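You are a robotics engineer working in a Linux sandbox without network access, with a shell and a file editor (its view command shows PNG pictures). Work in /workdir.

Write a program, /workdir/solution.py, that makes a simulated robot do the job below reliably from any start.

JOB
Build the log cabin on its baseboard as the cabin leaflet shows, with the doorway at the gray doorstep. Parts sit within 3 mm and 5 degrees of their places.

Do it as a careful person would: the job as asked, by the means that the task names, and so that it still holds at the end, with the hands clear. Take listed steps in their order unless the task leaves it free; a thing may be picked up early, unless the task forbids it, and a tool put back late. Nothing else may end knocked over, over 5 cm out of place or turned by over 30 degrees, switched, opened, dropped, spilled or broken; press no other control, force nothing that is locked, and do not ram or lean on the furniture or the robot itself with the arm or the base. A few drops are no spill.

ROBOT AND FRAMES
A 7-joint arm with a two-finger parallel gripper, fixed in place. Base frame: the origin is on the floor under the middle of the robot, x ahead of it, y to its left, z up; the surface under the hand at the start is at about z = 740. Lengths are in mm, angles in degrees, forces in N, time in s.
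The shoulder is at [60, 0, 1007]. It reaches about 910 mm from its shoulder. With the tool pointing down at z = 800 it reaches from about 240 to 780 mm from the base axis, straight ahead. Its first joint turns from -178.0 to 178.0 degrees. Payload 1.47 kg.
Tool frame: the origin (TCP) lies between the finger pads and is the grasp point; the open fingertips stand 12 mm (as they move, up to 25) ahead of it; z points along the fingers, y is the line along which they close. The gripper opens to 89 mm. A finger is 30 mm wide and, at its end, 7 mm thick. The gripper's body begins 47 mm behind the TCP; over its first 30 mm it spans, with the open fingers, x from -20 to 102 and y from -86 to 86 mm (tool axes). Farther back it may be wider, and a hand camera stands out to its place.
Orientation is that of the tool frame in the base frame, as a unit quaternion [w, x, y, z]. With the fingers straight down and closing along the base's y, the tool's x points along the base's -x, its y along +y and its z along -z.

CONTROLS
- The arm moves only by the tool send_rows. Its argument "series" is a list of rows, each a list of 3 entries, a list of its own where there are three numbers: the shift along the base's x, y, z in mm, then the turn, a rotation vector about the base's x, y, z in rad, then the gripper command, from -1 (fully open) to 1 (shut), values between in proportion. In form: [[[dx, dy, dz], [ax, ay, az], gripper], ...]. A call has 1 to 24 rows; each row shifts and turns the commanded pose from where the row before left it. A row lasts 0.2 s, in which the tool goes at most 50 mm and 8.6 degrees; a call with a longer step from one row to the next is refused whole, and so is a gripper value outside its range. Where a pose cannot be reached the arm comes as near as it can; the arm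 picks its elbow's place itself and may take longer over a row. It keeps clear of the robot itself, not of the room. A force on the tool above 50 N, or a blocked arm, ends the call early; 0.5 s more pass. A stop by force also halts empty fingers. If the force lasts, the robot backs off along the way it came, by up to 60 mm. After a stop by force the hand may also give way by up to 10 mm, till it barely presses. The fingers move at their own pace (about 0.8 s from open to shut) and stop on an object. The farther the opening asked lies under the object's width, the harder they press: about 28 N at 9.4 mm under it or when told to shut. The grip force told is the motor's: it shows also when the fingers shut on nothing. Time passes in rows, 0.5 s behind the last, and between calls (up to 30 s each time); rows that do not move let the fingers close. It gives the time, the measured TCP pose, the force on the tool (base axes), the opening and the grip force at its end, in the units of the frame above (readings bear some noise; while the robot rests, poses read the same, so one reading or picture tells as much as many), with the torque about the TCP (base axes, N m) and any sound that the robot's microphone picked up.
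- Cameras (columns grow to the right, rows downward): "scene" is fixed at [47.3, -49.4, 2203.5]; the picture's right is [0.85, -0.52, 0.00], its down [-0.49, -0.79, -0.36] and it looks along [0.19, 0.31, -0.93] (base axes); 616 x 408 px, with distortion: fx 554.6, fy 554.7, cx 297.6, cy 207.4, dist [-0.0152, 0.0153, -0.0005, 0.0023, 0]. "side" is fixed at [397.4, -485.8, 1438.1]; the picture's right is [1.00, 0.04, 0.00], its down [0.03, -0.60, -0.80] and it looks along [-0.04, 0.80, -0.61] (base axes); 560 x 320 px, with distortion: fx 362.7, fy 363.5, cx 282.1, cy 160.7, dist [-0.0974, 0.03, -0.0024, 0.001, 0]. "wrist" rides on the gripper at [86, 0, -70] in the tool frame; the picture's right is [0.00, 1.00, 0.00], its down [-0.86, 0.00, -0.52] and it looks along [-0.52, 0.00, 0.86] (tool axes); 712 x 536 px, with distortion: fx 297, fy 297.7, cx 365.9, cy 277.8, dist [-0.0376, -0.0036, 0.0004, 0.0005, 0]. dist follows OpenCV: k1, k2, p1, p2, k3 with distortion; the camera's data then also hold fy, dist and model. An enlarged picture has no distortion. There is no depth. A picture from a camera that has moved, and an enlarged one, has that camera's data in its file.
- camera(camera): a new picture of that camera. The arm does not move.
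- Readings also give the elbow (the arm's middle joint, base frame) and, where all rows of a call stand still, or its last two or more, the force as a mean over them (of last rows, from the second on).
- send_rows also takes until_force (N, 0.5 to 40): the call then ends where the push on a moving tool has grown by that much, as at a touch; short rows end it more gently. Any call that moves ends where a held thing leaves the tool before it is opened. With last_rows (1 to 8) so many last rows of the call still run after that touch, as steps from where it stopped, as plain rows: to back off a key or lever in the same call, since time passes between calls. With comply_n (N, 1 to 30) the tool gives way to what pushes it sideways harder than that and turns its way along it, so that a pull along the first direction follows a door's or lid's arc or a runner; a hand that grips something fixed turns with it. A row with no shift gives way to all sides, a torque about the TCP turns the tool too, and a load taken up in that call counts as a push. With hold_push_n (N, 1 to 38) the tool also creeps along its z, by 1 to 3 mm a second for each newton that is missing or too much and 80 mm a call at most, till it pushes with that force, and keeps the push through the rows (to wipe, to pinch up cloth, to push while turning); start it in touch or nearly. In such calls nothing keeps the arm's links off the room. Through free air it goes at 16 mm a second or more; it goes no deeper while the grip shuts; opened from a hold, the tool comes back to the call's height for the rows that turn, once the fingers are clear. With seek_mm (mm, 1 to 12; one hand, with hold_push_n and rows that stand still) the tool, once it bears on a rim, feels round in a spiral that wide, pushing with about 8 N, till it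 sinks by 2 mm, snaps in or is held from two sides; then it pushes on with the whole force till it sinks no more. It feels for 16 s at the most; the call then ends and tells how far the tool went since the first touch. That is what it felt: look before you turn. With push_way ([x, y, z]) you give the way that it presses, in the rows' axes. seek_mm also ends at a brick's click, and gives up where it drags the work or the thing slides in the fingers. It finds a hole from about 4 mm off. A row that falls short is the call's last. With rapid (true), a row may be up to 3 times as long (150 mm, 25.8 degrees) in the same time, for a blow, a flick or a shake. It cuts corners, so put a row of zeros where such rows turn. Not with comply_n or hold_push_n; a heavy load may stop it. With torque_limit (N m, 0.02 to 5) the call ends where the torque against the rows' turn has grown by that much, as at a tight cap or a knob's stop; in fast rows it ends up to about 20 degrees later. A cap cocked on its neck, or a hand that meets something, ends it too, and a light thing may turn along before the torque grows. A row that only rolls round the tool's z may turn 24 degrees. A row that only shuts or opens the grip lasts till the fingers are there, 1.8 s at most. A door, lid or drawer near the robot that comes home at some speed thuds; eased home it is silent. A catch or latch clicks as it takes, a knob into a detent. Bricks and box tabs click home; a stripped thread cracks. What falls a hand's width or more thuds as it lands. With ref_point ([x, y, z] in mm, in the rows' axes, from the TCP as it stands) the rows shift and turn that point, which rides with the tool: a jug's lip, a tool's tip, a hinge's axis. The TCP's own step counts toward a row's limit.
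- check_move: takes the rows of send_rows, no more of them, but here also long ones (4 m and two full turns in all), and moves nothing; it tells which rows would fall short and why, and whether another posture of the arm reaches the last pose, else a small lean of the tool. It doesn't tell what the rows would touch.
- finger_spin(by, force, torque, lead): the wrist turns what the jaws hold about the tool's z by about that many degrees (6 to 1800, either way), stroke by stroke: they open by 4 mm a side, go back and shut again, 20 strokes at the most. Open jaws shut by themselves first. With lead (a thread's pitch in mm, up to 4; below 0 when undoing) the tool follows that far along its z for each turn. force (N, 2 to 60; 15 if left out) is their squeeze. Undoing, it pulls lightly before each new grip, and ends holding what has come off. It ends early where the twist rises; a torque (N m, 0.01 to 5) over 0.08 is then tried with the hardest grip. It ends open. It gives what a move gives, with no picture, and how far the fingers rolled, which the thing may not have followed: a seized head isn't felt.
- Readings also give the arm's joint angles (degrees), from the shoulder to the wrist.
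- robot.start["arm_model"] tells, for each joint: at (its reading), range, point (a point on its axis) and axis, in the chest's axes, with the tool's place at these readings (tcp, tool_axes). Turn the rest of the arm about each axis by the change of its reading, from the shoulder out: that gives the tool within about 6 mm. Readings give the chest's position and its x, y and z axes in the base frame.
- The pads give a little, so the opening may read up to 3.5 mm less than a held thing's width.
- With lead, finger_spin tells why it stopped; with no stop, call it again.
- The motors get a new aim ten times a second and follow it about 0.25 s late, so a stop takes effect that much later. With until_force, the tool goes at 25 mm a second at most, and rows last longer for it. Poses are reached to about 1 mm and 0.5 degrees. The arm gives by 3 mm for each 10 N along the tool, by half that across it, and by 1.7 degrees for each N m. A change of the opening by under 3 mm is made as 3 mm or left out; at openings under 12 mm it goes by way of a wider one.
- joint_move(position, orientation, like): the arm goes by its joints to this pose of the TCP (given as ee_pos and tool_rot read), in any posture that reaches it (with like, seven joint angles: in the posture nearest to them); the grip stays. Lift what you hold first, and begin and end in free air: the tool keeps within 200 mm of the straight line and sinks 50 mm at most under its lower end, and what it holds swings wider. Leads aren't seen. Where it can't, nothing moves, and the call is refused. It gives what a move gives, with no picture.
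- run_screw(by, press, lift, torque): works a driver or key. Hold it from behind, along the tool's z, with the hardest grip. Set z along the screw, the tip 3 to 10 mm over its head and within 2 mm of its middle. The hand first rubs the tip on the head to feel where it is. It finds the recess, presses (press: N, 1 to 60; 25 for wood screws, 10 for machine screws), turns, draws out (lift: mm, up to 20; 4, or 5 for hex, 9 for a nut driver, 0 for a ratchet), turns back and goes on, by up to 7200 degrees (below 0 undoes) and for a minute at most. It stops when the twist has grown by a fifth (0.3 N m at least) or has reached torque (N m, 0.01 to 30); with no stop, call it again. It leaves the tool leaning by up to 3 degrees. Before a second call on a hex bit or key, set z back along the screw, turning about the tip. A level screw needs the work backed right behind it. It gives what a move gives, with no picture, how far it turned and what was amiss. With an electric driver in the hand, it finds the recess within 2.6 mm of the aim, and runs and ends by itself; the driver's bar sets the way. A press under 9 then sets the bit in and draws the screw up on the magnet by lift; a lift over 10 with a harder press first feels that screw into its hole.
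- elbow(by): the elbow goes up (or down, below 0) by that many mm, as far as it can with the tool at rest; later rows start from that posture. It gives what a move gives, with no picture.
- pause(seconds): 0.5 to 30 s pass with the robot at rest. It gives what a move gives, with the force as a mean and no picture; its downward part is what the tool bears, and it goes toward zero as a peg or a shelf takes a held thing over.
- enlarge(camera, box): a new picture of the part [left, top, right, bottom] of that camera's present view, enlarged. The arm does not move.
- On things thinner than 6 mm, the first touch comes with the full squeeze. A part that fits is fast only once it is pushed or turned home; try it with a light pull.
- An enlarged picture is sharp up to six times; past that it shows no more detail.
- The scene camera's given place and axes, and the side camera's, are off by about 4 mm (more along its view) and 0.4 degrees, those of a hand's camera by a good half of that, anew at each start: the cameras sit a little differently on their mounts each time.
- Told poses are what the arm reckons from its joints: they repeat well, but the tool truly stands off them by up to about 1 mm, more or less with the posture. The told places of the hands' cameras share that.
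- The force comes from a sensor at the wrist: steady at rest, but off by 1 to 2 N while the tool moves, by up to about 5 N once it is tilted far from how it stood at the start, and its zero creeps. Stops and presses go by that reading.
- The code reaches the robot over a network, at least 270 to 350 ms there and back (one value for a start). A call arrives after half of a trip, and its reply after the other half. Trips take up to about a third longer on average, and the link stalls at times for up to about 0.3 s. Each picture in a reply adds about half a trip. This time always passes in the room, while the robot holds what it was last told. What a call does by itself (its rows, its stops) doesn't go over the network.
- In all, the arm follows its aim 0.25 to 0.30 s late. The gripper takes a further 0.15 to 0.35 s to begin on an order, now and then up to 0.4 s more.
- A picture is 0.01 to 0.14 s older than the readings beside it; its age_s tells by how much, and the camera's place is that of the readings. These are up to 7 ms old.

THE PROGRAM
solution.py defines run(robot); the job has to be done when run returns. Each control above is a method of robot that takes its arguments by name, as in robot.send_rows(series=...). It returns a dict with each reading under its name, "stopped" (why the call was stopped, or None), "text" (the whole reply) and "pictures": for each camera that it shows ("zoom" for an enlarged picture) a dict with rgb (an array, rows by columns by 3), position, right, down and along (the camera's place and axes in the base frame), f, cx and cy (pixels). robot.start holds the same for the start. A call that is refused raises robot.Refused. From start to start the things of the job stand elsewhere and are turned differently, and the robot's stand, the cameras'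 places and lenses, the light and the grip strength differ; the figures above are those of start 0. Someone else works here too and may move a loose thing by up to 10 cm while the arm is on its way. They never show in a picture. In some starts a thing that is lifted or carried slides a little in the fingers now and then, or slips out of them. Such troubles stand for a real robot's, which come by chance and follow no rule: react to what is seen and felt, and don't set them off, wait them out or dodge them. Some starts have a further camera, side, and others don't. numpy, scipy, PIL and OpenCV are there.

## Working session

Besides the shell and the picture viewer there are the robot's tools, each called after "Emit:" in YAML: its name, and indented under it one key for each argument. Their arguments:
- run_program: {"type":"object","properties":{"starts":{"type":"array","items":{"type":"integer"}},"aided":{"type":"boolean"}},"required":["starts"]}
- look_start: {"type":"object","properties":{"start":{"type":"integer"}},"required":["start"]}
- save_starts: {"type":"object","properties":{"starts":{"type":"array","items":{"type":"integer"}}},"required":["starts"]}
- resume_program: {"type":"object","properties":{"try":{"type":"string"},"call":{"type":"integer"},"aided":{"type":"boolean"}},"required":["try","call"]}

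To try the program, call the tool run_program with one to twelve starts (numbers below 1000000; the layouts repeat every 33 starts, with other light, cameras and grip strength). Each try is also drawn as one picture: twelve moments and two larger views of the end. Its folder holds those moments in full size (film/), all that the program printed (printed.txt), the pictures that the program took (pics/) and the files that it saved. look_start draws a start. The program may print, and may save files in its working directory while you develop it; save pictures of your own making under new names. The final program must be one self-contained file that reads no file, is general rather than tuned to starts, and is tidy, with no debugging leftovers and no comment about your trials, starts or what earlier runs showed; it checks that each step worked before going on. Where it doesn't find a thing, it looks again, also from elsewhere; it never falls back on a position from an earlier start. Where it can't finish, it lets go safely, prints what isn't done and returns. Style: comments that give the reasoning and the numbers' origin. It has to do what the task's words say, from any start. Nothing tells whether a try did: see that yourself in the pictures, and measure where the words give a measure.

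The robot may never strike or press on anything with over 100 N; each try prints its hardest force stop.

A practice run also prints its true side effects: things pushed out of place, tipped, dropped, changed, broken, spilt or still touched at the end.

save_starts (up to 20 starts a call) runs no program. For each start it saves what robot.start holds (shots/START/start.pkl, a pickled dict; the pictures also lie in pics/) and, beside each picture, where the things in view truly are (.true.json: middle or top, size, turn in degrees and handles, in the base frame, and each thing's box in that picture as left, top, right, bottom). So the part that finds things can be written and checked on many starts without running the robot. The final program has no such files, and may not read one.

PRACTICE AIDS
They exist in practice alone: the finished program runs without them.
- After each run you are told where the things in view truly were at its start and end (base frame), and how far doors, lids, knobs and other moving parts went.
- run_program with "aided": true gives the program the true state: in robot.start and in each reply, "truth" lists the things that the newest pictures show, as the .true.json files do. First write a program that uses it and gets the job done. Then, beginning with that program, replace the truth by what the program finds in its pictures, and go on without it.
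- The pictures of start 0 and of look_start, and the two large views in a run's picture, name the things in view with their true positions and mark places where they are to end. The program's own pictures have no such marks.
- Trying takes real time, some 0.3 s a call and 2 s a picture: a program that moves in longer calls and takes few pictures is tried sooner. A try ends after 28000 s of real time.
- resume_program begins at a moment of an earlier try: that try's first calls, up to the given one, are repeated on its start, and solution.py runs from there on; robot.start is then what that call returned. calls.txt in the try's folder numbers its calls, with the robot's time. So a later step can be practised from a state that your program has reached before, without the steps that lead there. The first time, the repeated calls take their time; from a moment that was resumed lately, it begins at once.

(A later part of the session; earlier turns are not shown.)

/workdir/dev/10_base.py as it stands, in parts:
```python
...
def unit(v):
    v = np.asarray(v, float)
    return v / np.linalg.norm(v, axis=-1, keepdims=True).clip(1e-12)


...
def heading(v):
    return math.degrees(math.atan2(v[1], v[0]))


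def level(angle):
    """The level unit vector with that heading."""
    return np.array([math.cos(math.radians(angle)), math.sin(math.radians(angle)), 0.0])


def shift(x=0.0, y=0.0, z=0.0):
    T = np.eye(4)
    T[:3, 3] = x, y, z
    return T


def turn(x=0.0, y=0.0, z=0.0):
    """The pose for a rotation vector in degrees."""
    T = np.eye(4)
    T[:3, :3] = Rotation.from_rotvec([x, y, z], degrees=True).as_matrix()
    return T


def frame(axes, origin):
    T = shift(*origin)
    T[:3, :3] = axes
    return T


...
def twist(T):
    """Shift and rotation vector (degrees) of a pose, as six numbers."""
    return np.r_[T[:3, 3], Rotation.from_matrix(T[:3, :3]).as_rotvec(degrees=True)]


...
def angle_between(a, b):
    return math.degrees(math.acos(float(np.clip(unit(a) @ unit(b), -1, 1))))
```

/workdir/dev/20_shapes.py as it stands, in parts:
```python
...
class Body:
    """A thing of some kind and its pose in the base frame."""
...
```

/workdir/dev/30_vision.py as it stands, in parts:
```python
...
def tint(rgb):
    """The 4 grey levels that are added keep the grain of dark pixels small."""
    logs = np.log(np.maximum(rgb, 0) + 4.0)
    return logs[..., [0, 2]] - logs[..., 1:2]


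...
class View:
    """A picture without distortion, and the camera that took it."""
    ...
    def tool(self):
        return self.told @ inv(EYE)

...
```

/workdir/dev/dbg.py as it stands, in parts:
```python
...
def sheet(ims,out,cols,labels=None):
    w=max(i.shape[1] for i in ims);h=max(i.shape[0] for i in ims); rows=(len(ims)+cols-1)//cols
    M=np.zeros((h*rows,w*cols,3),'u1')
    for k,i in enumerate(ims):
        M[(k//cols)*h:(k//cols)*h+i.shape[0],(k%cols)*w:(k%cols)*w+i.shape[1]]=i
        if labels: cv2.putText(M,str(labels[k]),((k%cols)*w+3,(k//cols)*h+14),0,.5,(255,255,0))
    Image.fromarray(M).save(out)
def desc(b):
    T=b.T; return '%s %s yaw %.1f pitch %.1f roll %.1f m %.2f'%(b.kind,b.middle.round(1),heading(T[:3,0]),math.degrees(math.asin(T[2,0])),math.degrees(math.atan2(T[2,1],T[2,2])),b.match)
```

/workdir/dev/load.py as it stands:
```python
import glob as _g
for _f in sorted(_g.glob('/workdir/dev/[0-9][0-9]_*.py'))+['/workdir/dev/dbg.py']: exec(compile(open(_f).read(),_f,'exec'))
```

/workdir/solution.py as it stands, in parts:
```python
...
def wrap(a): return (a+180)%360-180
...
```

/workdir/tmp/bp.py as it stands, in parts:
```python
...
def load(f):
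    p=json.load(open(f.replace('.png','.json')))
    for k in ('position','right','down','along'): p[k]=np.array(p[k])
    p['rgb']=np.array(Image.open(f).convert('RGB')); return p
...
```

View /workdir/tmp/a.png

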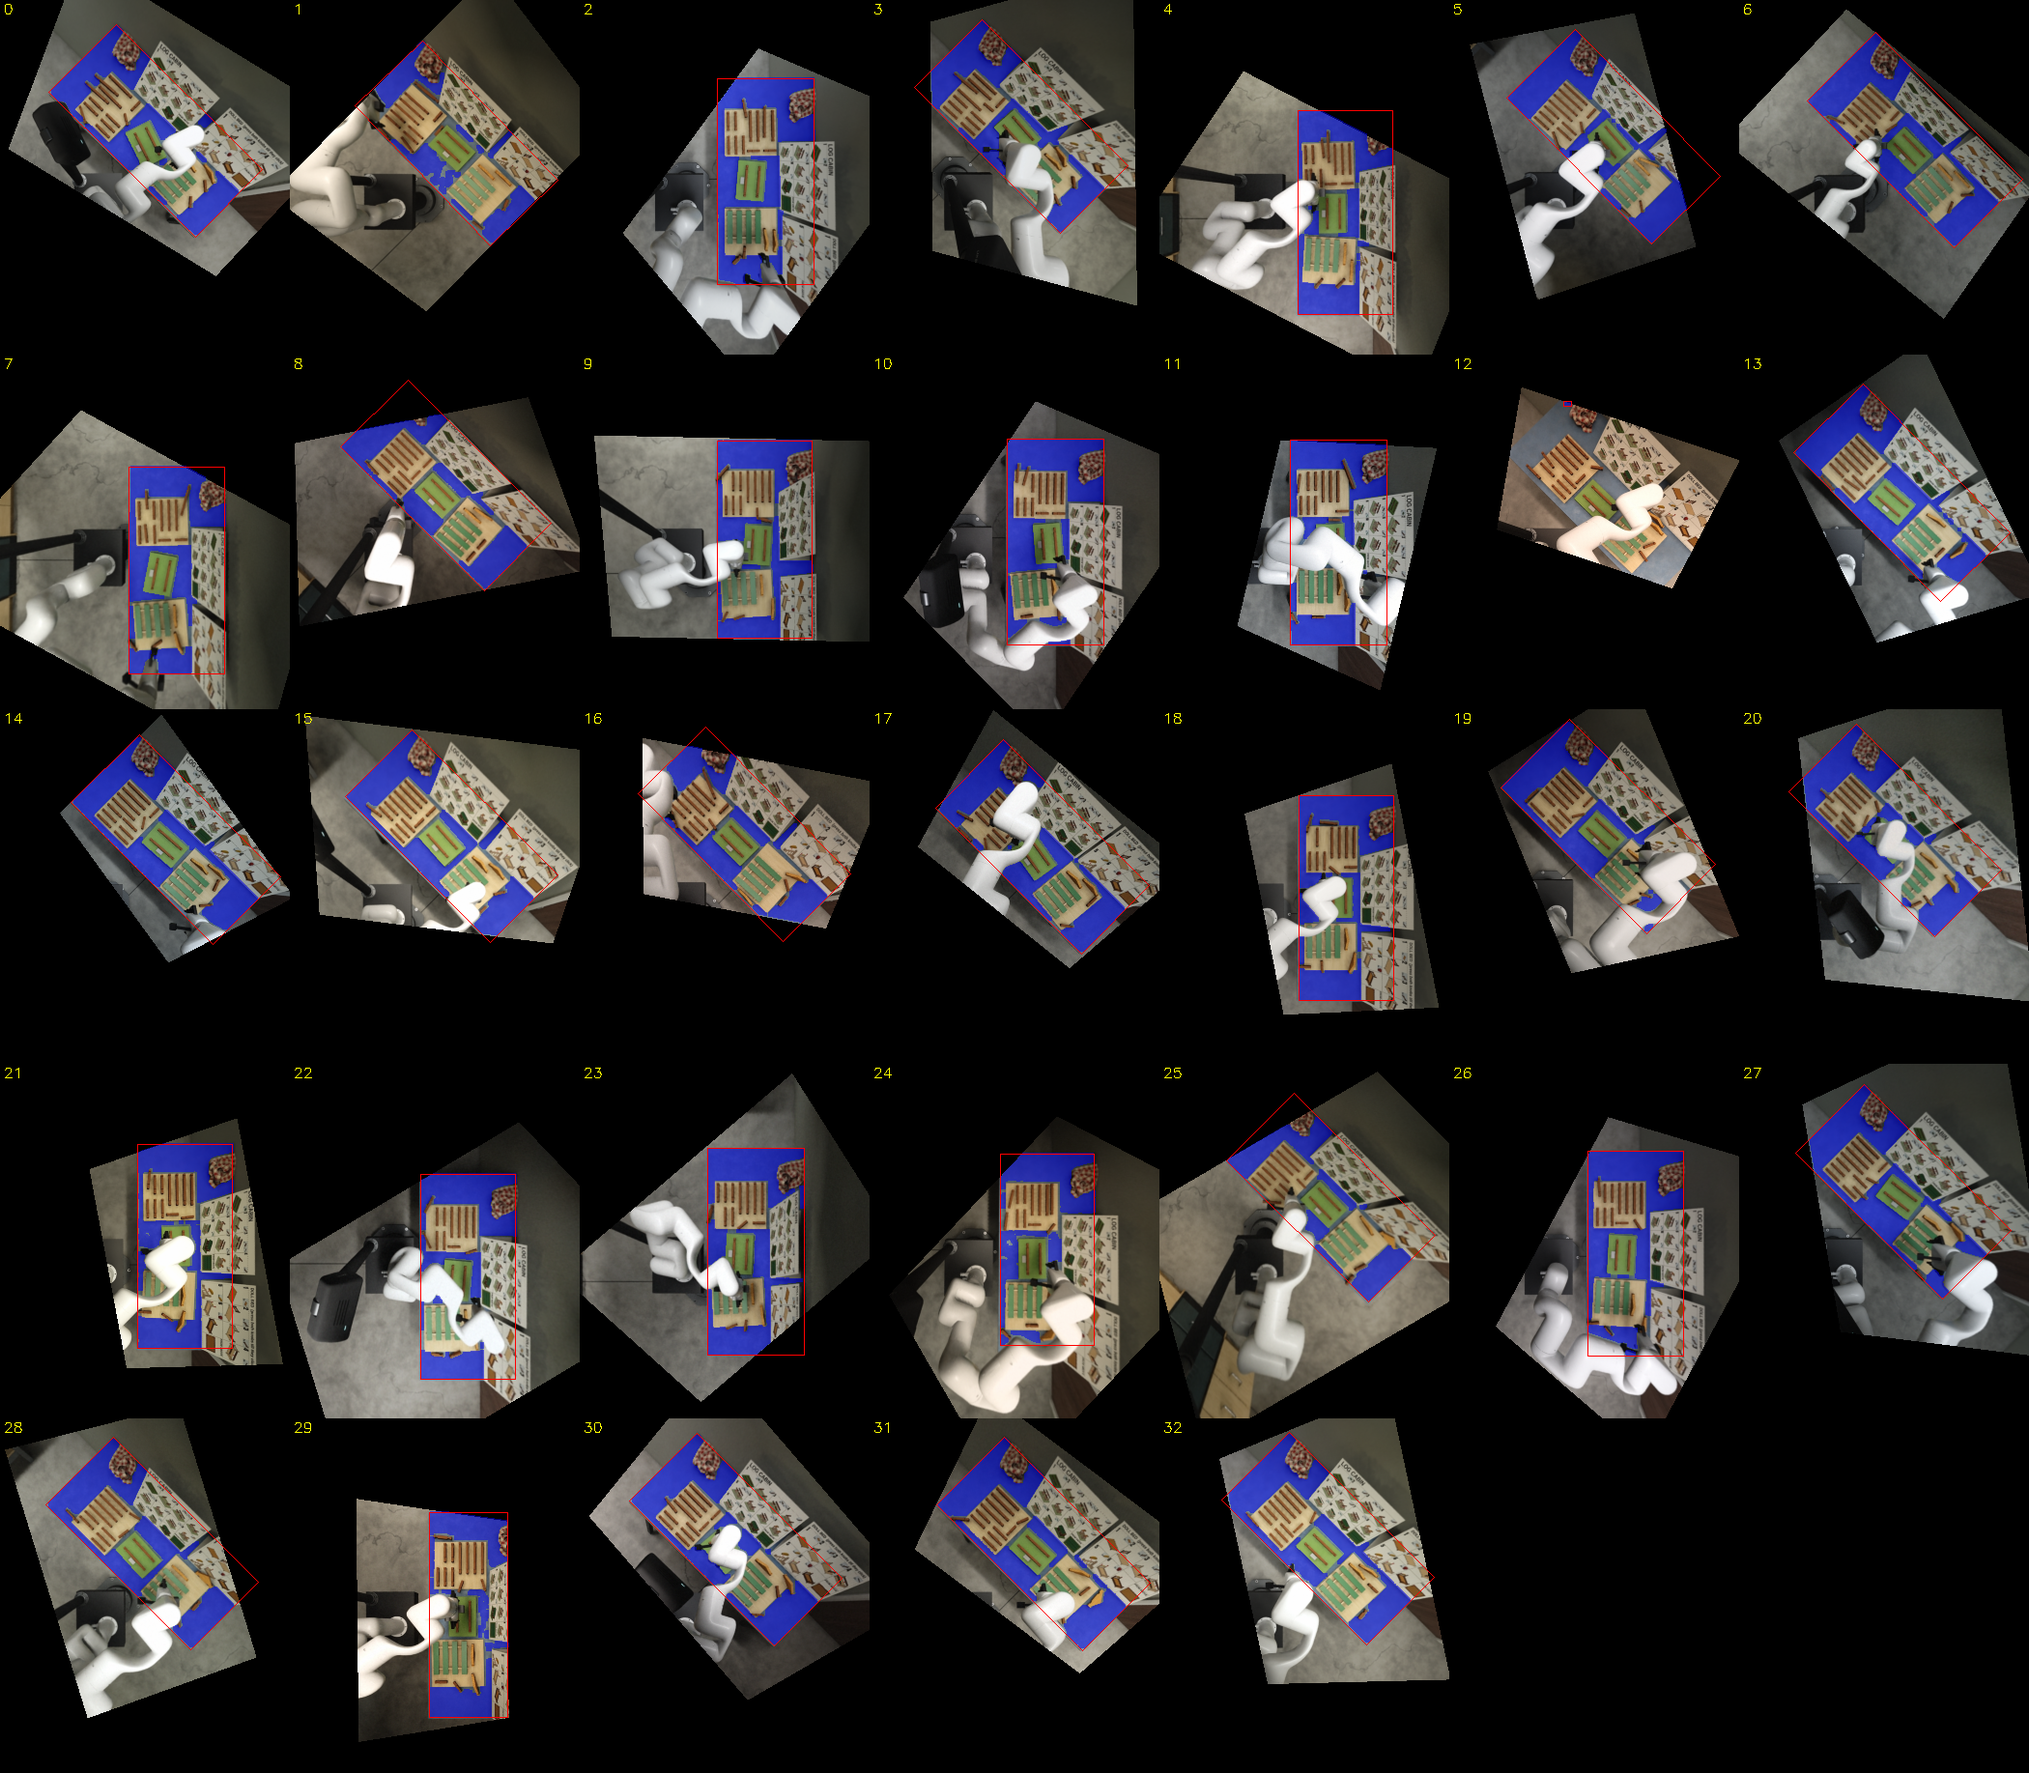

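```bash
cd /workdir && cat > tmp/t3.py <<'E'
exec(open('/workdir/dev/load.py').read())
import matplotlib
E
python3 tmp/t3.py 2>&1 | tail -1
cat > tmp/t3.py <<'E'
exec(open('/workdir/dev/load.py').read())
ims=[]
for n in range(0,33):
  st=pickle.load(open(f'shots/{n}/start.pkl','rb'))
  for cam in ('scene','wrist'):
    if n not in (0,1,3,5,12,16,21,24,29): continue
    v=View(st['pictures'][cam])
    rgb=v.rgb[(v.rgb.max(2)>45)&(v.rgb.max(2)<250)]
    t=tint(rgb)
    H=np.histogram2d(t[:,1],t[:,0],bins=150,range=[[-1.5,1.0],[-1.25,1.25]])[0]
    im=cv2.applyColorMap((np.log1p(H)/np.log(3000)*255).clip(0,255).astype('u1'),cv2.COLORMAP_INFERNO)[...,::-1]
    im=cv2.resize(im,None,fx=2,fy=2,interpolation=cv2.INTER_NEAREST)
    for p,(a,b) in PAINTS.items():
        f=lambda q:(int((q[0]+1.25)*120),int((q[1]+1.5)*120))
        cv2.line(im,f(a),f(b),(0,255,255))
    cv2.circle(im,f((0,0)),3,(0,255,0))
    ims.append(im)
sheet(ims,'tmp/a.png',6,[f'{n} {c}' for n in (0,1,3,5,12,16,21,24,29) for c in 'sw'])
E
python3 tmp/t3.py
```

```text
ModuleNotFoundError: No module named 'matplotlib'
```

View /workdir/tmp/a.png

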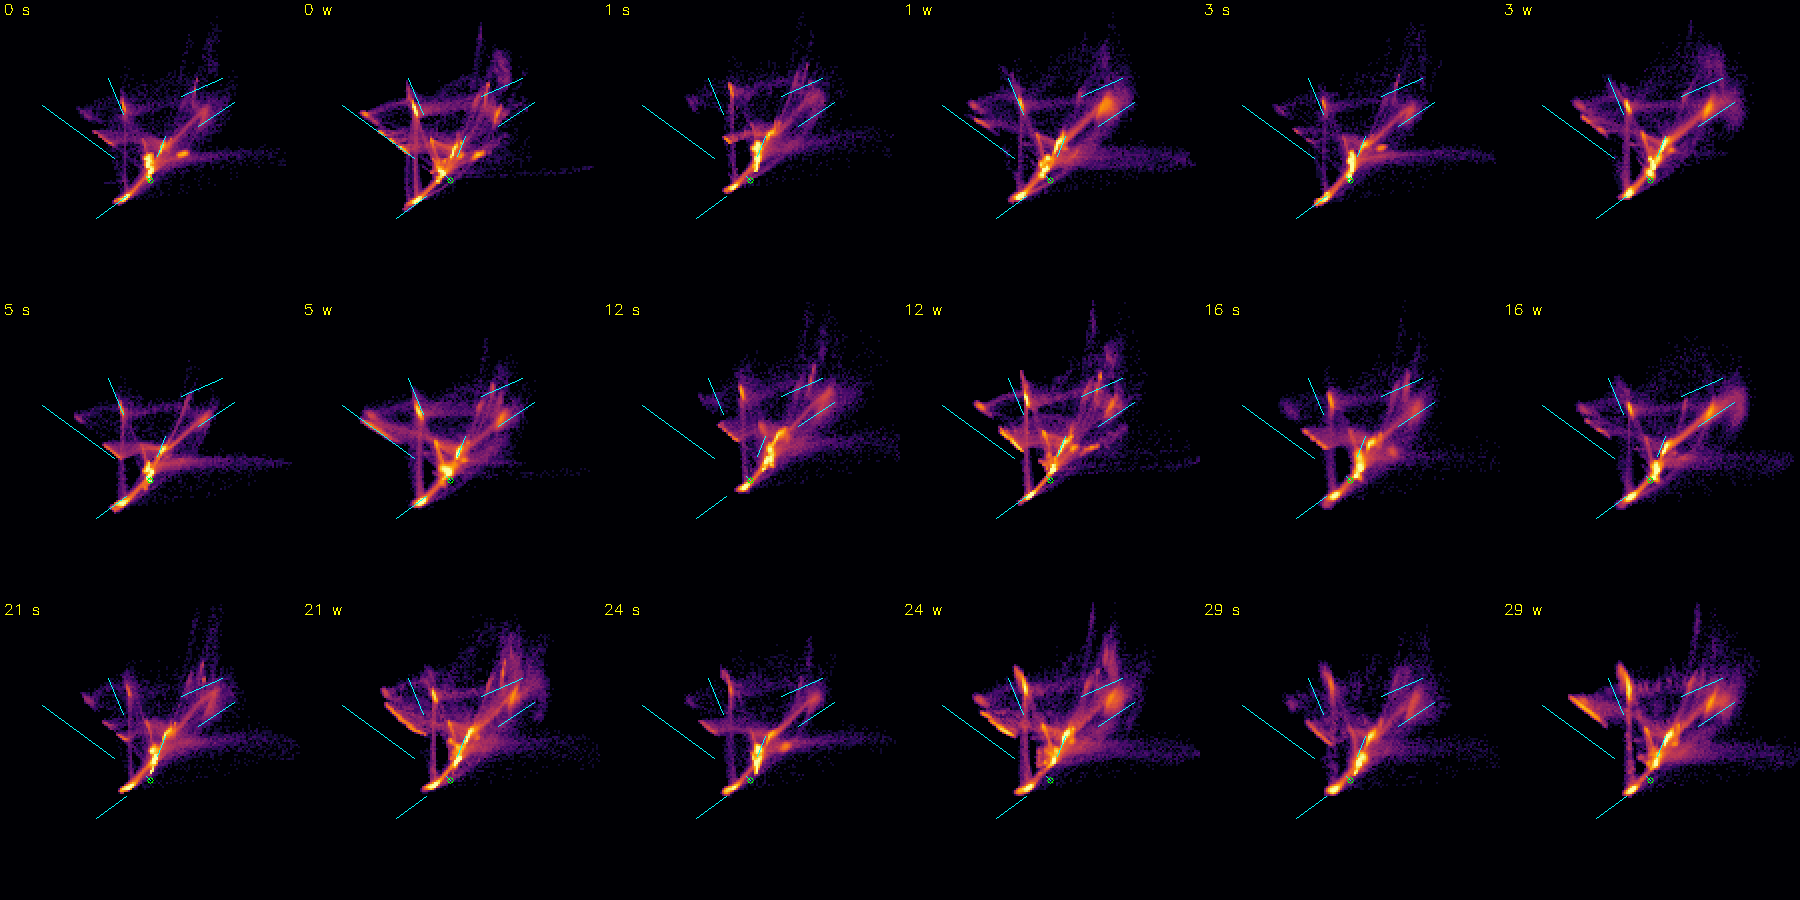

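```bash
cd /workdir && cat > dev/40_arm.py <<'E'
# ---------------------------------------------------------------- the arm

SHOULDER = np.array([60.0, 0.0, 1007.0])
FULL_OPEN = 89.0


def upright_hand(yaw):
    """The tool's axes with the fingers straight down and the camera toward `yaw`."""
    return turn(z=yaw) @ turn(x=180)


def bearing(point):
    return heading(point - SHOULDER)


def radius(point):
    return float(np.hypot(*(point - SHOULDER)[:2]))


def stance(T, wrist=None):
    """A tool pose as x, y, z, yaw and lean (a level rotation vector), to be blended linearly.

    The yaw is unwrapped as the last joint needs it, whose zero has the camera
    pointing away from the robot. That joint's reading settles the doubtful half turn.
    """
    axis = np.cross(-UP, T[:3, 2])
    lean = unit(axis) * angle_between(-UP, T[:3, 2])
    ahead = bearing(T[:3, 3]) - (0.0 if wrist is None else wrist)
    yaw = ahead + wrap(heading((turn(*-lean) @ T)[:3, 0]) - ahead)
    return np.r_[T[:3, 3], yaw, lean[:2]]


def posed(s):
    return shift(*s[:3]) @ turn(s[4], s[5]) @ upright_hand(s[3])


def strain(T):
    """How awkward a tool pose is: 0 when easy, 1 at the arm's limits."""
    # The link lengths are those of the arm's model: the wrist lies 247 mm behind the TCP and
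    # 76 mm to the robot's side, and the stretched arm takes it 649 mm from the shoulder.
    way = T[:3, 2]
    out = T[:3, 3] - 247.0 * way - SHOULDER
    span = np.linalg.norm(out - 76.0 * unit(out - way * (out @ way)))
    wrist = abs(stance(T)[3] - bearing(T[:3, 3]))
    return max(0.0, (span - 580.0) / 60.0, (260.0 - span) / 110.0,
               (260.0 - radius(T[:3, 3])) / 90.0, (wrist - 100.0) / 60.0)


class Arm:
    """Moves the tool along straight, eased legs and keeps the newest readings."""

    def __init__(self, robot):
        self.robot, self.readings = robot, robot.start
        self.asked = FULL_OPEN

    @property
    def pose(self):
        w, x, y, z = self.readings["tool_rot"]
        return frame(Rotation.from_quat([x, y, z, w]).as_matrix(), self.readings["ee_pos"])

    @property
    def opening(self):
        return self.readings["opening"]

    @property
    def stance(self):
        return stance(self.pose, self.readings["joint angles"][6])

    def _rows(self, poses):
        grip = float(np.clip(1 - 2 * self.asked / FULL_OPEN, -1, 1))
        return [[(b[:3, 3] - a[:3, 3]).tolist(),
                 Rotation.from_matrix(b[:3, :3] @ a[:3, :3].T).as_rotvec().tolist(), grip]
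                for a, b in zip([self.pose] + poses, poses)]

    def send(self, poses, **options):
        """Goes through the poses, one for each row. Returns why it was stopped, or None."""
        rows = self._rows(poses)
        for first in range(0, len(rows), 24):
            self.readings = self.robot.send_rows(series=rows[first:first + 24], **options)
            if self.readings["stopped"]:
                return self.readings["stopped"]
        return None

    def path(self, goals, step=48.0, swing=8.0):
        """Poses for rows of at most `step` mm and `swing` degrees, slower at each goal."""
        poses, a = [], self.stance
        for goal in goals:
            b = stance(goal)
            rows = max(np.linalg.norm((b - a)[:3]) / step,
                       np.hypot(b[3] - a[3], np.linalg.norm((b - a)[4:])) * 1.05 / swing)
            count = math.ceil(rows + 1.2) if rows > 0.3 else 1
            pace = np.minimum(1.0, np.minimum(np.arange(count), np.arange(count)[::-1]) * 0.6 + 0.4)
            poses += [posed(a + (b - a) * share) for share in pace.cumsum() / pace.sum()]
            a = b
        return poses

    def move(self, *goals, step=48.0, swing=8.0, **options):
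        return self.send(self.path(goals, step, swing), **options)

    def can_reach(self, *goals):
        poses = self.path(goals)
        stride = math.ceil(len(poses) / 24)
        reply = self.robot.check_move(series=self._rows(poses[::-stride][::-1]))
        return not reply["would fall short"]

    def grip(self, opening):
        self.asked = opening
        self.send([self.pose])


E
cat > dev/mk.sh <<'E'
#!/bin/bash
# usage: mk.sh [extra files] -> solution.py
cd /workdir && cat dev/[0-9][0-9]_*.py "$@" > solution.py
E
chmod +x dev/mk.sh
cat > dev/e4.py <<'E'
import pickle
def run(robot):
    arm=Arm(robot); print(arm.stance)
    home=posed([60+420*.94,420*.34,950,20,0,0])
    print(arm.move(home)); print(twist(inv(home)@arm.pose), arm.readings['joint angles'])
    rng=np.random.default_rng(0); log=[]
    for i in range(700):
        az=rng.uniform(-60,100); r=rng.uniform(140,860) if i%2 else rng.uniform(140,420); z=rng.uniform(760,1100) if i%3==0 else rng.uniform(760,900)
        lean=level(rng.uniform(0,360))*rng.choice([0,rng.uniform(0,30),rng.uniform(30,62)])
        s=np.r_[(SHOULDER+r*level(az))[:2],z,az+rng.uniform(-175,175),lean[:2]]
        mid=posed([*(SHOULDER+420*level(az))[:2],950,az,0,0])
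        poses=arm.path([mid,posed(s)]); stride=math.ceil(len(poses)/24)
        try: rep=robot.check_move(series=arm._rows(poses[::-stride][::-1]))
        except robot.Refused as e: print('refused',e); continue
        log.append((s,rep['would fall short'],rep['text']))
    pickle.dump(log,open('log.pkl','wb'))
    for k in range(6):
        g=posed([400+rng.uniform(-100,100),200+rng.uniform(-100,100),950,20+rng.uniform(-60,60),0,0])
        arm.move(g); a=twist(inv(g)@arm.pose); p=robot.camera(camera='wrist')['pictures']['wrist']; b=twist(inv(g)@View(p).tool)
        arm.move(g); print(a.round(2),b.round(2),twist(inv(g)@arm.pose).round(2))
E
dev/mk.sh dev/e4.py
```

```text
(no output)
```

Emit:
run_program:
  starts: [0]

```text
start 0: the program crashed; ended at 6 s after 2 calls; force stops 0; side effects: none; picture: runs/007_start0/film.png
truly, at the start (base frame, mm): cabin baseboard middle [309.0, 384.0, 755.0], turned -64.0 degrees; end wall log middle [-76.0, 570.0, 759.0], turned -72.0 degrees; end wall log middle [45.0, 472.0, 759.0], turned -45.0 degrees; doorway log middle [189.0, 540.0, 759.0], turned 102.0 degrees; doorway log middle [247.0, 622.0, 759.0], turned 45.0 degrees; long wall log middle [11.0, 704.0, 759.0], turned -42.0 degrees; end wall log middle [-27.0, 607.0, 759.0], turned -45.0 degrees; end wall log middle [76.0, 503.0, 759.0], turned -45.0 degrees; doorway log middle [580.0, 30.0, 759.0], turned 86.0 degrees; doorway log middle [672.0, 129.0, 759.0], turned 95.0 degrees; long wall log middle [92.0, 679.0, 759.0], turned -45.0 degrees; end wall log middle [5.0, 639.0, 759.0], turned -45.0 degrees; end wall log middle [108.0, 535.0, 759.0], turned -45.0 degrees; long wall log middle [70.0, 750.0, 759.0], turned -42.0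 degrees; long wall log middle [156.0, 742.0, 759.0], turned -45.0 degrees; cabin gable middle [568.0, 265.0, 775.0], turned -48.0 degrees
truly, at the end (base frame, mm): cabin baseboard middle [309.0, 384.0, 755.0], turned -64.0 degrees; end wall log middle [-76.0, 570.0, 759.0], turned -72.0 degrees; end wall log middle [45.0, 472.0, 759.0], turned -45.0 degrees; doorway log middle [189.0, 540.0, 759.0], turned 102.0 degrees; doorway log middle [247.0, 622.0, 759.0], turned 45.0 degrees; long wall log middle [11.0, 704.0, 759.0], turned -42.0 degrees; end wall log middle [-27.0, 607.0, 759.0], turned -45.0 degrees; end wall log middle [76.0, 503.0, 759.0], turned -45.0 degrees; doorway log middle [580.0, 30.0, 759.0], turned 86.0 degrees; doorway log middle [672.0, 129.0, 759.0], turned 95.0 degrees; long wall log middle [92.0, 679.0, 759.0], turned -45.0 degrees; end wall log middle [5.0, 639.0, 759.0], turned -45.0 degrees; end wall log middle [108.0, 535.0, 759.0], turned -45.0 degrees; long wall log middle [70.0, 750.0, 759.0], turned -42.0 degrees; long wall log middle [156.0, 742.0, 759.0], turned -45.0 degrees; cabin gable middle [568.0, 265.0, 775.0], turned -48.0 degrees
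[ 386.3  247.9 1060.6  180.     0.    -0. ]
None
[-0.40973395 -1.21330874  0.4        -0.2456654   0.0730729   0.30275473] [21.7, -8.5, -1.5, 129.2, -0.4, 59.2, 0.7]
Traceback (most recent call last):
  File "solution.py", line 552, in run
    log.append((s,rep['would fall short'],rep['text']))
                  ~~~^^^^^^^^^^^^^^^^^^^^
KeyError: 'would fall short'
```

```bash
cd /workdir && sed -i "s/log.append((s,rep\['would fall short'\],rep\['text'\]))/log.append((s,dict(rep)))/" dev/e4.py && dev/mk.sh dev/e4.py
```

```text
(no output)
```

Emit:
run_program:
  starts: [0]

```text
start 0: the program ran to its end; ended at 258 s after 719 calls; force stops 0; side effects: none; picture: runs/008_start0/film.png
truly, at the start (base frame, mm): cabin baseboard middle [309.0, 384.0, 755.0], turned -64.0 degrees; end wall log middle [-76.0, 570.0, 759.0], turned -72.0 degrees; end wall log middle [45.0, 472.0, 759.0], turned -45.0 degrees; doorway log middle [189.0, 540.0, 759.0], turned 102.0 degrees; doorway log middle [247.0, 622.0, 759.0], turned 45.0 degrees; long wall log middle [11.0, 704.0, 759.0], turned -42.0 degrees; end wall log middle [-27.0, 607.0, 759.0], turned -45.0 degrees; end wall log middle [76.0, 503.0, 759.0], turned -45.0 degrees; doorway log middle [580.0, 30.0, 759.0], turned 86.0 degrees; doorway log middle [672.0, 129.0, 759.0], turned 95.0 degrees; long wall log middle [92.0, 679.0, 759.0], turned -45.0 degrees; end wall log middle [5.0, 639.0, 759.0], turned -45.0 degrees; end wall log middle [108.0, 535.0, 759.0], turned -45.0 degrees; long wall log middle [70.0, 750.0, 759.0], turned -42.0 degrees; long wall log middle [156.0, 742.0, 759.0], turned -45.0 degrees; cabin gable middle [568.0, 265.0, 775.0], turned -48.0 degrees
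truly, at the end (base frame, mm): cabin baseboard middle [309.0, 384.0, 755.0], turned -64.0 degrees; end wall log middle [-76.0, 570.0, 759.0], turned -72.0 degrees; end wall log middle [45.0, 472.0, 759.0], turned -45.0 degrees; doorway log middle [189.0, 540.0, 759.0], turned 102.0 degrees; doorway log middle [247.0, 622.0, 759.0], turned 45.0 degrees; long wall log middle [11.0, 704.0, 759.0], turned -42.0 degrees; end wall log middle [-27.0, 607.0, 759.0], turned -45.0 degrees; end wall log middle [76.0, 503.0, 759.0], turned -45.0 degrees; doorway log middle [580.0, 30.0, 759.0], turned 86.0 degrees; doorway log middle [672.0, 129.0, 759.0], turned 95.0 degrees; long wall log middle [92.0, 679.0, 759.0], turned -45.0 degrees; end wall log middle [5.0, 639.0, 759.0], turned -45.0 degrees; end wall log middle [108.0, 535.0, 759.0], turned -45.0 degrees; long wall log middle [70.0, 750.0, 759.0], turned -42.0 degrees; long wall log middle [156.0, 742.0, 759.0], turned -45.0 degrees; cabin gable middle [568.0, 265.0, 775.0], turned -48.0 degrees
[ 386.3  247.9 1060.6  180.     0.    -0. ]
None
[-0.93105584 -0.65812994  0.6         0.11288089  0.01990395  0.30275513] [21.6, -8.5, -1.6, 129.2, -0.1, 59.3, 0.4]
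[-0.1  -0.3   0.   -0.13  0.1  -0.22] [-0.48 -0.83  0.28 -0.12  0.19 -0.19] [ 0.21 -0.33  0.2  -0.01  0.11 -0.22]
[ 0.5   0.38  0.   -0.25 -0.07 -0.06] [-0.25  0.37 -0.02 -0.18  0.12 -0.06] [-0.37  0.09  0.3   0.36  0.05  0.41]
[-0.28 -0.31 -0.3  -0.23 -0.28 -0.26] [-0.61 -0.77 -0.58 -0.43 -0.39 -0.18] [ 0.16  0.59  0.7   0.19  0.12 -0.2 ]
[ 0.11 -0.18 -0.5  -0.26 -0.01  0.08] [-0.38 -0.98 -0.48 -0.4   0.08  0.18] [-0.    0.01 -0.5   0.3   0.17  0.08]
[ 0.03  0.22  1.1  -0.02 -0.36  0.09] [-0.9  -0.39  1.1  -0.21 -0.13  0.15] [ 0.6  -0.38 -0.1  -0.05 -0.25  0.09]
[-0.35  0.4  -0.4  -0.12  0.46 -0.3 ] [-1.16 -0.22 -0.33 -0.15  0.59 -0.18] [-0.25  0.4  -0.3   0.23  0.    0.28]
```

```bash
cd /workdir && cat > tmp/t4.py <<'E'
exec(open('/workdir/dev/load.py').read())
log=pickle.load(open('runs/008_start0/log.pkl','rb'))
print(log[0][1]); print([l[1] for l in log if len(l[1])!=len(log[0][1])][0])
import collections,re
C=collections.Counter()
rows=[]
for s,rep in log:
    T=posed(s); way=T[:3,2]; out=T[:3,3]-247*way-SHOULDER; span=np.linalg.norm(out-76*unit(out-way*(out@way)))
    bad=bool(rep.get('would fall short')); 
    lean=s[4:]; rad=level(bearing(T[:3,3])); 
    rows.append((strain(T),bad,span,radius(T[:3,3]),s[2],s[3]-bearing(T[:3,3]),math.degrees(math.asin(way@rad)),math.degrees(math.asin(way@np.cross(UP,rad))),rep['text']))
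for lo in np.arange(0,1.6,.2):
    r=[x for x in rows if lo<=x[0]<lo+.2]; print(round(lo,1),len(r),sum(x[1] for x in r))
for x in sorted(rows):
    if x[1] and x[0]<1: print(np.round(x[:8],1),re.sub(r'\s+',' ',x[8])[-150:])
E
python3 tmp/t4.py | cut -c1-330 | head -70
```

```text
{'stopped': None, 'text': 'every row is in reach', 'every row is in reach': '', 'pictures': {}}Traceback (most recent call last):
  File "/workdir/tmp/t4.py", line 3, in <module>
    print(log[0][1]); print([l[1] for l in log if len(l[1])!=len(log[0][1])][0])
                            ~~~~~~~~~~~~~~~~~~~~~~~~~~~~~~~~~~~~~~~~~~~~~~~~^^^
IndexError: list index out of range
```

```bash
cd /workdir && sed -i "s/^print(log\[0\]\[1\]).*/print([l[1] for l in log if 'would fall short' in l[1]][0])/" tmp/t4.py && python3 tmp/t4.py | cut -c1-300 | head -70
```

```text
{'stopped': None, 'text': 'would fall short: row 14, 15, 16 (row 14: the arm is stretched; short by 14.0 mm and 3.0 degrees; no clear posture reaches the last pose from here; it does with the tool turned by [9.0, -26.0, -12.0] degrees about the base axes)', 'would fall short': 'row 14, 15, 16 (row 1
0.0 169 1
0.2 67 0
0.4 62 0
0.6 67 3
0.8 74 1
1.0 90 3
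1.2 53 14
1.4 29 17
[  0.    1.  259.5 287.  840.1  -1.6   7.7 -56.5] hort: row 19, 20, 21 (row 19: the arm would meet the robot's body; short by 22.0 mm and 7.0 degrees; another posture of the arm reaches the last pose)
[   0.6    1.   189.   271.1  817.4 -132.    18.   -44.9]  fall short: row 14 (row 14: the arm would meet the robot's body; short by 14.0 mm and 10.0 degrees; another posture of the arm reaches the last pose)
[  0.7   1.  185.5 348.2 961.2 110.5  37.  -35.1]  and 11.0 degrees; no clear posture reaches the last pose from here; it does with the tool turned by [-10.0, -2.0, -11.0] degrees about the base axes)
[   0.8    1.   254.   190.   934.8 -147.1   -4.4  -55.1] ld fall short: row 14 (row 14: the arm would meet the robot's body; short by 6.0 mm and 4.0 degrees; another posture of the arm reaches the last pose)
[   1.     1.   238.9  171.2  776.3 -104.2  -30.1   15.3] mm and 1.0 degrees; no clear posture reaches the last pose from here; it does with the tool turned by [10.0, -11.0, -2.0] degrees about the base axes)
```

```bash
cd /workdir && cat >> tmp/t4.py <<'E'
A=np.array([x[:8] for x in rows],float)
print('span'); 
for lo in list(range(60,240,30))+list(range(600,700,10)):
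    m=(A[:,2]>=lo)&(A[:,2]<lo+(30 if lo<300 else 10)); print(lo,m.sum(),A[m,1].sum(),end=' | ')
print('\nradius (span 190..630)')
for lo in range(140,260,15):
    m=(A[:,3]>=lo)&(A[:,3]<lo+15)&(A[:,2]>190)&(A[:,2]<630); print(lo,m.sum(),A[m,1].sum(),end=' | ')
print('\nwrist')
for lo in range(120,180,10):
    m=(abs(A[:,5])>=lo)&(abs(A[:,5])<lo+10)&(A[:,2]>190)&(A[:,2]<630); print(lo,m.sum(),A[m,1].sum(),end=' | ')
print()
for x in sorted(rows):
    if x[1] and x[0]>=1 and 190<x[2]<640: print(np.round(x[:8],1),re.sub(r'\s+',' ',x[8])[17:100])
E
python3 tmp/t4.py | cut -c1-250 | tail -n +15
cat > dev/e5.py <<'E'
import pickle
def run(robot):
    arm=Arm(robot)
    bb=[t for t in robot.start['truth'] if 'baseb' in t['name']][0]
    g=posed([*(np.array([*bb['centre'][:2],0])-60*level(bb['yaw']+90))[:2],880,bb['yaw']+90,0,0])
    arm.move(shift(z=100)@g,g); log=[]
    def shot(tag):
        a=arm.pose
        r=robot.enlarge(camera='wrist',box=[110,0,620,384]); p=r['pictures']['zoom']
        arm.readings=robot.pause(seconds=0.5)
        log.append((tag,a,arm.pose,p,arm.readings['joint angles'],list(r.keys())))
    shot('first'); shot('again'); shot('again')
    for k in range(3):
        arm.readings=robot.send_rows(series=[[[0,0,0],[0,0,0],-1]]); shot('zero')
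    for d in ([.3,0,0],)*4+([-.3,0,0],)*4+([0,.5,0],)*2+([0,0,-5],)*3:
        arm.readings=robot.send_rows(series=[[list(d),[0,0,0],-1]]); shot(str(d))
    for d in (.003,)*3+(-.003,)*3:
        arm.readings=robot.send_rows(series=[[[0,0,0],[0,0,d],-1]]); shot('r'+str(d))
    pickle.dump(log,open('log.pkl','wb'))
E
dev/mk.sh dev/e5.py
```

```text
span
60 16 15.0 | 90 27 9.0 | 120 44 3.0 | 150 59 3.0 | 180 40 3.0 | 210 55 1.0 | 600 2 0.0 | 610 7 0.0 | 620 4 0.0 | 630 7 0.0 | 640 10 0.0 | 650 11 8.0 | 660 3 3.0 | 670 8 8.0 | 680 8 8.0 | 690 2 2.0 | 
radius (span 190..630)
140 5 1.0 | 155 5 0.0 | 170 11 1.0 | 185 12 1.0 | 200 13 0.0 | 215 10 0.0 | 230 7 0.0 | 245 20 0.0 | 
wrist
120 38 0.0 | 130 16 0.0 | 140 21 1.0 | 150 22 0.0 | 160 31 0.0 | 170 14 0.0 | 
[  1.3   1.  190.4 142.5 786.6  98.    9.8 -59. ]  row 22, 23 (row 22: the arm would meet the robot's body; short by 4.0 mm and 1.0 d
```

Emit:
run_program:
  starts: [0]
  aided: true

```text
start 0: the program ran to its end; ended at 77 s after 74 calls; force stops 0; side effects: none; picture: runs/009_start0/film.png
truly, at the start (base frame, mm): cabin baseboard middle [309.0, 384.0, 755.0], turned -64.0 degrees; end wall log middle [-76.0, 570.0, 759.0], turned -72.0 degrees; end wall log middle [45.0, 472.0, 759.0], turned -45.0 degrees; doorway log middle [189.0, 540.0, 759.0], turned 102.0 degrees; doorway log middle [247.0, 622.0, 759.0], turned 45.0 degrees; long wall log middle [11.0, 704.0, 759.0], turned -42.0 degrees; end wall log middle [-27.0, 607.0, 759.0], turned -45.0 degrees; end wall log middle [76.0, 503.0, 759.0], turned -45.0 degrees; doorway log middle [580.0, 30.0, 759.0], turned 86.0 degrees; doorway log middle [672.0, 129.0, 759.0], turned 95.0 degrees; long wall log middle [92.0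, 679.0, 759.0], turned -45.0 degrees; end wall log middle [5.0, 639.0, 759.0], turned -45.0 degrees; end wall log middle [108.0, 535.0, 759.0], turned -45.0 degrees; long wall log middle [70.0, 750.0, 759.0], turned -42.0 degrees; long wall log middle [156.0, 742.0, 759.0], turned -45.0 degrees; cabin gable middle [568.0, 265.0, 775.0], turned -48.0 degrees
truly, at the end (base frame, mm): cabin baseboard middle [309.0, 384.0, 755.0], turned -64.0 degrees; end wall log middle [-76.0, 570.0, 759.0], turned -72.0 degrees; end wall log middle [45.0, 472.0, 759.0], turned -45.0 degrees; doorway log middle [189.0, 540.0, 759.0], turned 102.0 degrees; doorway log middle [247.0, 622.0, 759.0], turned 45.0 degrees; long wall log middle [11.0, 704.0, 759.0], turned -42.0 degrees; end wall log middle [-27.0, 607.0, 759.0], turned -45.0 degrees; end wall log middle [76.0, 503.0, 759.0], turned -45.0 degrees; doorway log middle [580.0, 30.0, 759.0], turned 86.0 degrees; doorway log middle [672.0, 129.0, 759.0], turned 95.0 degrees; long wall log middle [92.0, 679.0, 759.0], turned -45.0 degrees; end wall log middle [5.0, 639.0, 759.0], turned -45.0 degrees; end wall log middle [108.0, 535.0, 759.0], turned -45.0 degrees; long wall log middle [70.0, 750.0, 759.0], turned -42.0 degrees; long wall log middle [156.0, 742.0, 759.0], turned -45.0 degrees; cabin gable middle [568.0, 265.0, 775.0], turned -48.0 degrees
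```

```bash
cd /workdir && cat > tmp/t5.py <<'E'
exec(open('/workdir/dev/load.py').read())
log=pickle.load(open('runs/009_start0/log.pkl','rb'))
print(log[0][5])
b=Body('base',shift(309,384,761)@turn(z=-64)@shift(y=8))
v0=View(log[0][3],89); fit([b],[v0],[8,8,8,1,1,2],reach=(10,6,3,1.5)); B0=b.T.copy(); print(desc(b))
for tag,a,a2,p,J,_ in log:
    v=View(p,89); b.T=B0.copy(); fit([b],[v],[3,3,3,1,1,1],reach=(3,1.5,1.5))
    true=B0@inv(b.T)@v.tool
    f=lambda T:np.r_[T[:3,3]-v0.tool[:3,3],twist(T@inv(v0.tool))[3:]].round(2)
    print('%-13s'%tag,f(a),f(a2),f(v.tool),f(true))
E
python3 tmp/t5.py
```

```text
['stopped', 'text', '1.27 times; it has an f, cx and cy of its own', 'truth', 'pictures']
base [310.2 386.7 756.9] yaw -64.2 pitch -0.1 roll -0.0 m 0.77
first         [ 1.04 -0.26 -0.31  0.06  0.2   0.12] [ 1.24 -0.26 -0.01  0.08  0.08  0.12] [0. 0. 0. 0. 0. 0.] [-0.03  0.   -0.01 -0.   -0.01 -0.  ]
again         [ 1.24 -0.26 -0.01  0.08  0.08  0.12] [ 1.24 -0.36 -0.01  0.08  0.08  0.12] [ 0.12  0.12  0.16  0.02 -0.02 -0.  ] [ 0.12  0.05  0.21  0.02  0.   -0.  ]
again         [ 1.24 -0.36 -0.01  0.08  0.08  0.12] [ 1.24 -0.36 -0.01  0.08  0.08  0.12] [ 0.12  0.12  0.16  0.02 -0.02  0.  ] [ 0.12  0.05  0.21  0.02  0.   -0.  ]
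zero          [ 1.24 -0.36 -0.01  0.08  0.08  0.12] [ 1.24 -0.36 -0.01  0.08  0.08  0.12] [ 0.12  0.12  0.16  0.02 -0.02 -0.  ] [ 0.14  0.07  0.22  0.02  0.   -0.01]
zero          [ 1.24 -0.36 -0.01  0.08  0.08  0.12] [ 1.24 -0.36 -0.01  0.08  0.08  0.12] [ 0.13  0.11  0.16  0.02 -0.02  0.  ] [ 0.11  0.04  0.21  0.02 -0.   -0.  ]
zero          [ 1.24 -0.36 -0.01  0.08  0.08  0.12] [ 1.24 -0.36 -0.01  0.08  0.08  0.12] [ 0.12  0.12  0.16  0.02 -0.02 -0.  ] [ 0.14  0.06  0.22  0.01  0.   -0.  ]
[0.3, 0, 0]   [ 1.24 -0.36 -0.01  0.08  0.08  0.12] [ 1.24 -0.36 -0.01  0.08  0.08  0.12] [ 0.13  0.12  0.16  0.02 -0.02  0.  ] [ 0.12  0.05  0.2   0.02  0.   -0.  ]
[0.3, 0, 0]   [2.84 0.04 0.29 0.08 0.08 0.12] [2.64 0.04 0.19 0.08 0.08 0.12] [ 1.74  0.21  0.15  0.02 -0.03  0.01] [ 1.43  0.42  0.17  0.02 -0.05  0.  ]
[0.3, 0, 0]   [2.64 0.04 0.19 0.08 0.08 0.12] [2.64 0.04 0.19 0.08 0.08 0.12] [ 1.65  0.21  0.05  0.02 -0.03  0.01] [ 1.38  0.37  0.15  0.03 -0.05  0.  ]
[0.3, 0, 0]   [2.64 0.04 0.19 0.08 0.08 0.12] [2.64 0.04 0.19 0.08 0.08 0.12] [ 1.65  0.2   0.05  0.01 -0.03  0.01] [ 1.37  0.36  0.14  0.03 -0.05  0.  ]
[-0.3, 0, 0]  [2.64 0.04 0.19 0.08 0.08 0.12] [2.64 0.04 0.19 0.08 0.08 0.12] [ 1.65  0.2   0.05  0.02 -0.03  0.01] [ 1.36  0.37  0.13  0.03 -0.05  0.  ]
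[-0.3, 0, 0]  [2.64 0.04 0.19 0.08 0.08 0.12] [2.64 0.04 0.19 0.08 0.08 0.12] [ 1.65  0.21  0.05  0.02 -0.03  0.01] [ 1.38  0.36  0.14  0.03 -0.05  0.  ]
[-0.3, 0, 0]  [2.64 0.04 0.19 0.08 0.08 0.12] [2.64 0.04 0.19 0.08 0.08 0.12] [ 1.65  0.2   0.05  0.01 -0.03  0.01] [ 1.37  0.36  0.13  0.03 -0.05  0.  ]
[-0.3, 0, 0]  [1.74 0.44 0.19 0.08 0.08 0.12] [1.84 0.44 0.19 0.08 0.08 0.12] [ 0.85  0.6   0.14  0.02 -0.04  0.02] [ 0.9   1.05  0.36 -0.01  0.06  0.  ]
[0, 0.5, 0]   [1.84 0.44 0.19 0.08 0.08 0.12] [1.84 0.44 0.19 0.08 0.08 0.12] [ 0.85  0.61  0.14  0.02 -0.04  0.01] [ 0.92  1.07  0.37 -0.02  0.06  0.  ]
[0, 0.5, 0]   [1.84 0.44 0.19 0.08 0.08 0.12] [1.84 0.44 0.19 0.08 0.08 0.12] [ 0.85  0.61  0.14  0.02 -0.04  0.01] [ 0.93  1.04  0.38 -0.01  0.07 -0.  ]
[0, 0, -5]    [ 1.74  0.84 -5.21  0.06  0.2   0.12] [ 1.84  0.84 -5.11  0.08  0.08  0.12] [ 1.05  1.2  -5.16  0.02 -0.03  0.02] [ 0.84  1.22 -5.14  0.01  0.04 -0.  ]
[0, 0, -5]    [  1.84   0.74 -10.41   0.06   0.2    0.12] [  1.94   0.84 -10.11   0.08   0.08   0.12] [  1.25   1.35 -10.53   0.    -0.02   0.04] [  0.85   1.46 -10.29  -0.02   0.02   0.01]
[0, 0, -5]    [  1.64   0.44 -15.31   0.08   0.08   0.12] [  1.64   0.34 -15.31   0.08   0.08   0.12] [  0.74   0.3  -15.44   0.02  -0.02   0.01] [  0.49   0.64 -15.35   0.06  -0.    -0.02]
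r0.003        [  1.64   0.34 -15.31   0.08   0.08   0.12] [  1.64   0.34 -15.31   0.08   0.08   0.12] [  0.74   0.41 -15.45   0.02  -0.02   0.01] [  0.46   0.72 -15.33   0.03  -0.02  -0.  ]
r0.003        [  1.64   0.34 -15.31   0.08   0.08   0.12] [  1.64   0.34 -15.31   0.08   0.08   0.12] [  0.74   0.41 -15.45   0.02  -0.02   0.01] [  0.48   0.72 -15.32   0.03  -0.01  -0.  ]
r0.003        [  1.64   0.34 -15.31   0.08   0.08   0.59] [  1.64   0.34 -15.31   0.08   0.08   0.59] [  0.67   0.43 -15.14   0.01  -0.03   0.51] [  0.52   0.71 -15.31   0.03  -0.01   0.51]
r-0.003       [  1.64   0.34 -15.31   0.08   0.08   0.59] [  1.64   0.34 -15.31   0.08   0.08   0.59] [  0.67   0.43 -15.14   0.01  -0.03   0.5 ] [  0.5    0.72 -15.32   0.03  -0.01   0.51]
r-0.003       [  1.64   0.34 -15.31   0.08   0.08   0.12] [  1.64   0.34 -15.31   0.08   0.08   0.12] [  0.55   0.69 -15.35   0.01  -0.04   0.01] [  0.45   0.73 -15.33   0.04  -0.02   0.  ]
r-0.003       [  1.64   0.34 -15.31   0.08   0.08   0.12] [  1.64   0.34 -15.31   0.08   0.08   0.12] [  0.66   0.68 -15.25   0.01  -0.04   0.02] [  0.46   0.74 -15.32   0.03  -0.02   0.  ]
```

```bash
cd /workdir && cat > tmp/t6.py <<'E'
exec(open('/workdir/dev/load.py').read())
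class R: pass
D=[]
for n in range(33):
    r=R(); r.start=pickle.load(open(f'shots/{n}/start.pkl','rb')); a=Arm(r); p=r.start['pictures']['wrist']; v=View(p)
    D.append(np.r_[twist(inv(a.pose)@v.tool),p['f'],p['cx'],p['cy'],p['rgb'].shape[:2]])
D=np.array(D); print(D.mean(0),D.std(0)); print(D[:5]); print(p['position'],p['right'],p.keys())
log=pickle.load(open('runs/009_start0/log.pkl','rb'))
print(np.mean([twist(inv(l[2])@View(l[3]).tool) for l in log],0))
for s in (1,28):
    log=pickle.load(open(f'runs/006_start{s}/log.pkl','rb'))
    for l in log[::3]:
        r.start=l['st']; l['pic']['rgb']=np.zeros((9,9,3)); print(s,twist(inv(Arm(r).pose)@View(l['pic']).tool))
E
python3 tmp/t6.py
```

```text
[ -0.07  -0.17  -0.06   0.01  -0.02   0.02 297.   365.9  277.8  536.   712.  ] [0.54 0.66 0.17 0.05 0.06 0.06 0.   0.   0.   0.   0.  ]
[[  0.82   0.21  -0.32   0.06  -0.15   0.08 297.   365.9  277.8  536.   712.  ]
 [ -0.31   1.06  -0.19   0.06   0.07   0.   297.   365.9  277.8  536.   712.  ]
 [  0.42   0.75  -0.18   0.08   0.01  -0.04 297.   365.9  277.8  536.   712.  ]
 [ -0.01  -0.35   0.15   0.13   0.06  -0.05 297.   365.9  277.8  536.   712.  ]
 [  0.71  -0.46  -0.03  -0.03  -0.04  -0.01 297.   365.9  277.8  536.   712.  ]]
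[  89.   311.3 1132.3] [-0.  1. -0.] dict_keys(['position', 'right', 'down', 'along', 'f', 'cx', 'cy', 'fy', 'dist', 'model', 'age_s', 'rgb'])
[-0.78 -0.67  0.01 -0.11  0.07  0.1 ]
1 [ 0.59 -0.08 -0.05  0.13 -0.06 -0.18]
1 [-0.16 -0.97 -0.11  0.04 -0.02 -0.12]
1 [ 0.09 -0.85 -0.45  0.11 -0.03  0.02]
1 [ 0.76  0.64 -0.08  0.15  0.02 -0.01]
1 [ 0.83  0.63 -0.56  0.14  0.02 -0.11]
1 [-1.51 -0.69 -0.37 -0.06 -0.09 -0.13]
28 [-0.11  0.66  0.07 -0.05 -0.   -0.1 ]
28 [-0.94  0.41  0.1   0.02 -0.07  0.06]
28 [-1.35  0.17  0.05 -0.08 -0.07 -0.08]
28 [-0.12  0.73 -0.05 -0.05 -0.03 -0.04]
28 [-0.55 -0.33 -0.45  0.08 -0.13  0.  ]
28 [ 0.21  0.34  0.5   0.05 -0.02 -0.06]
```

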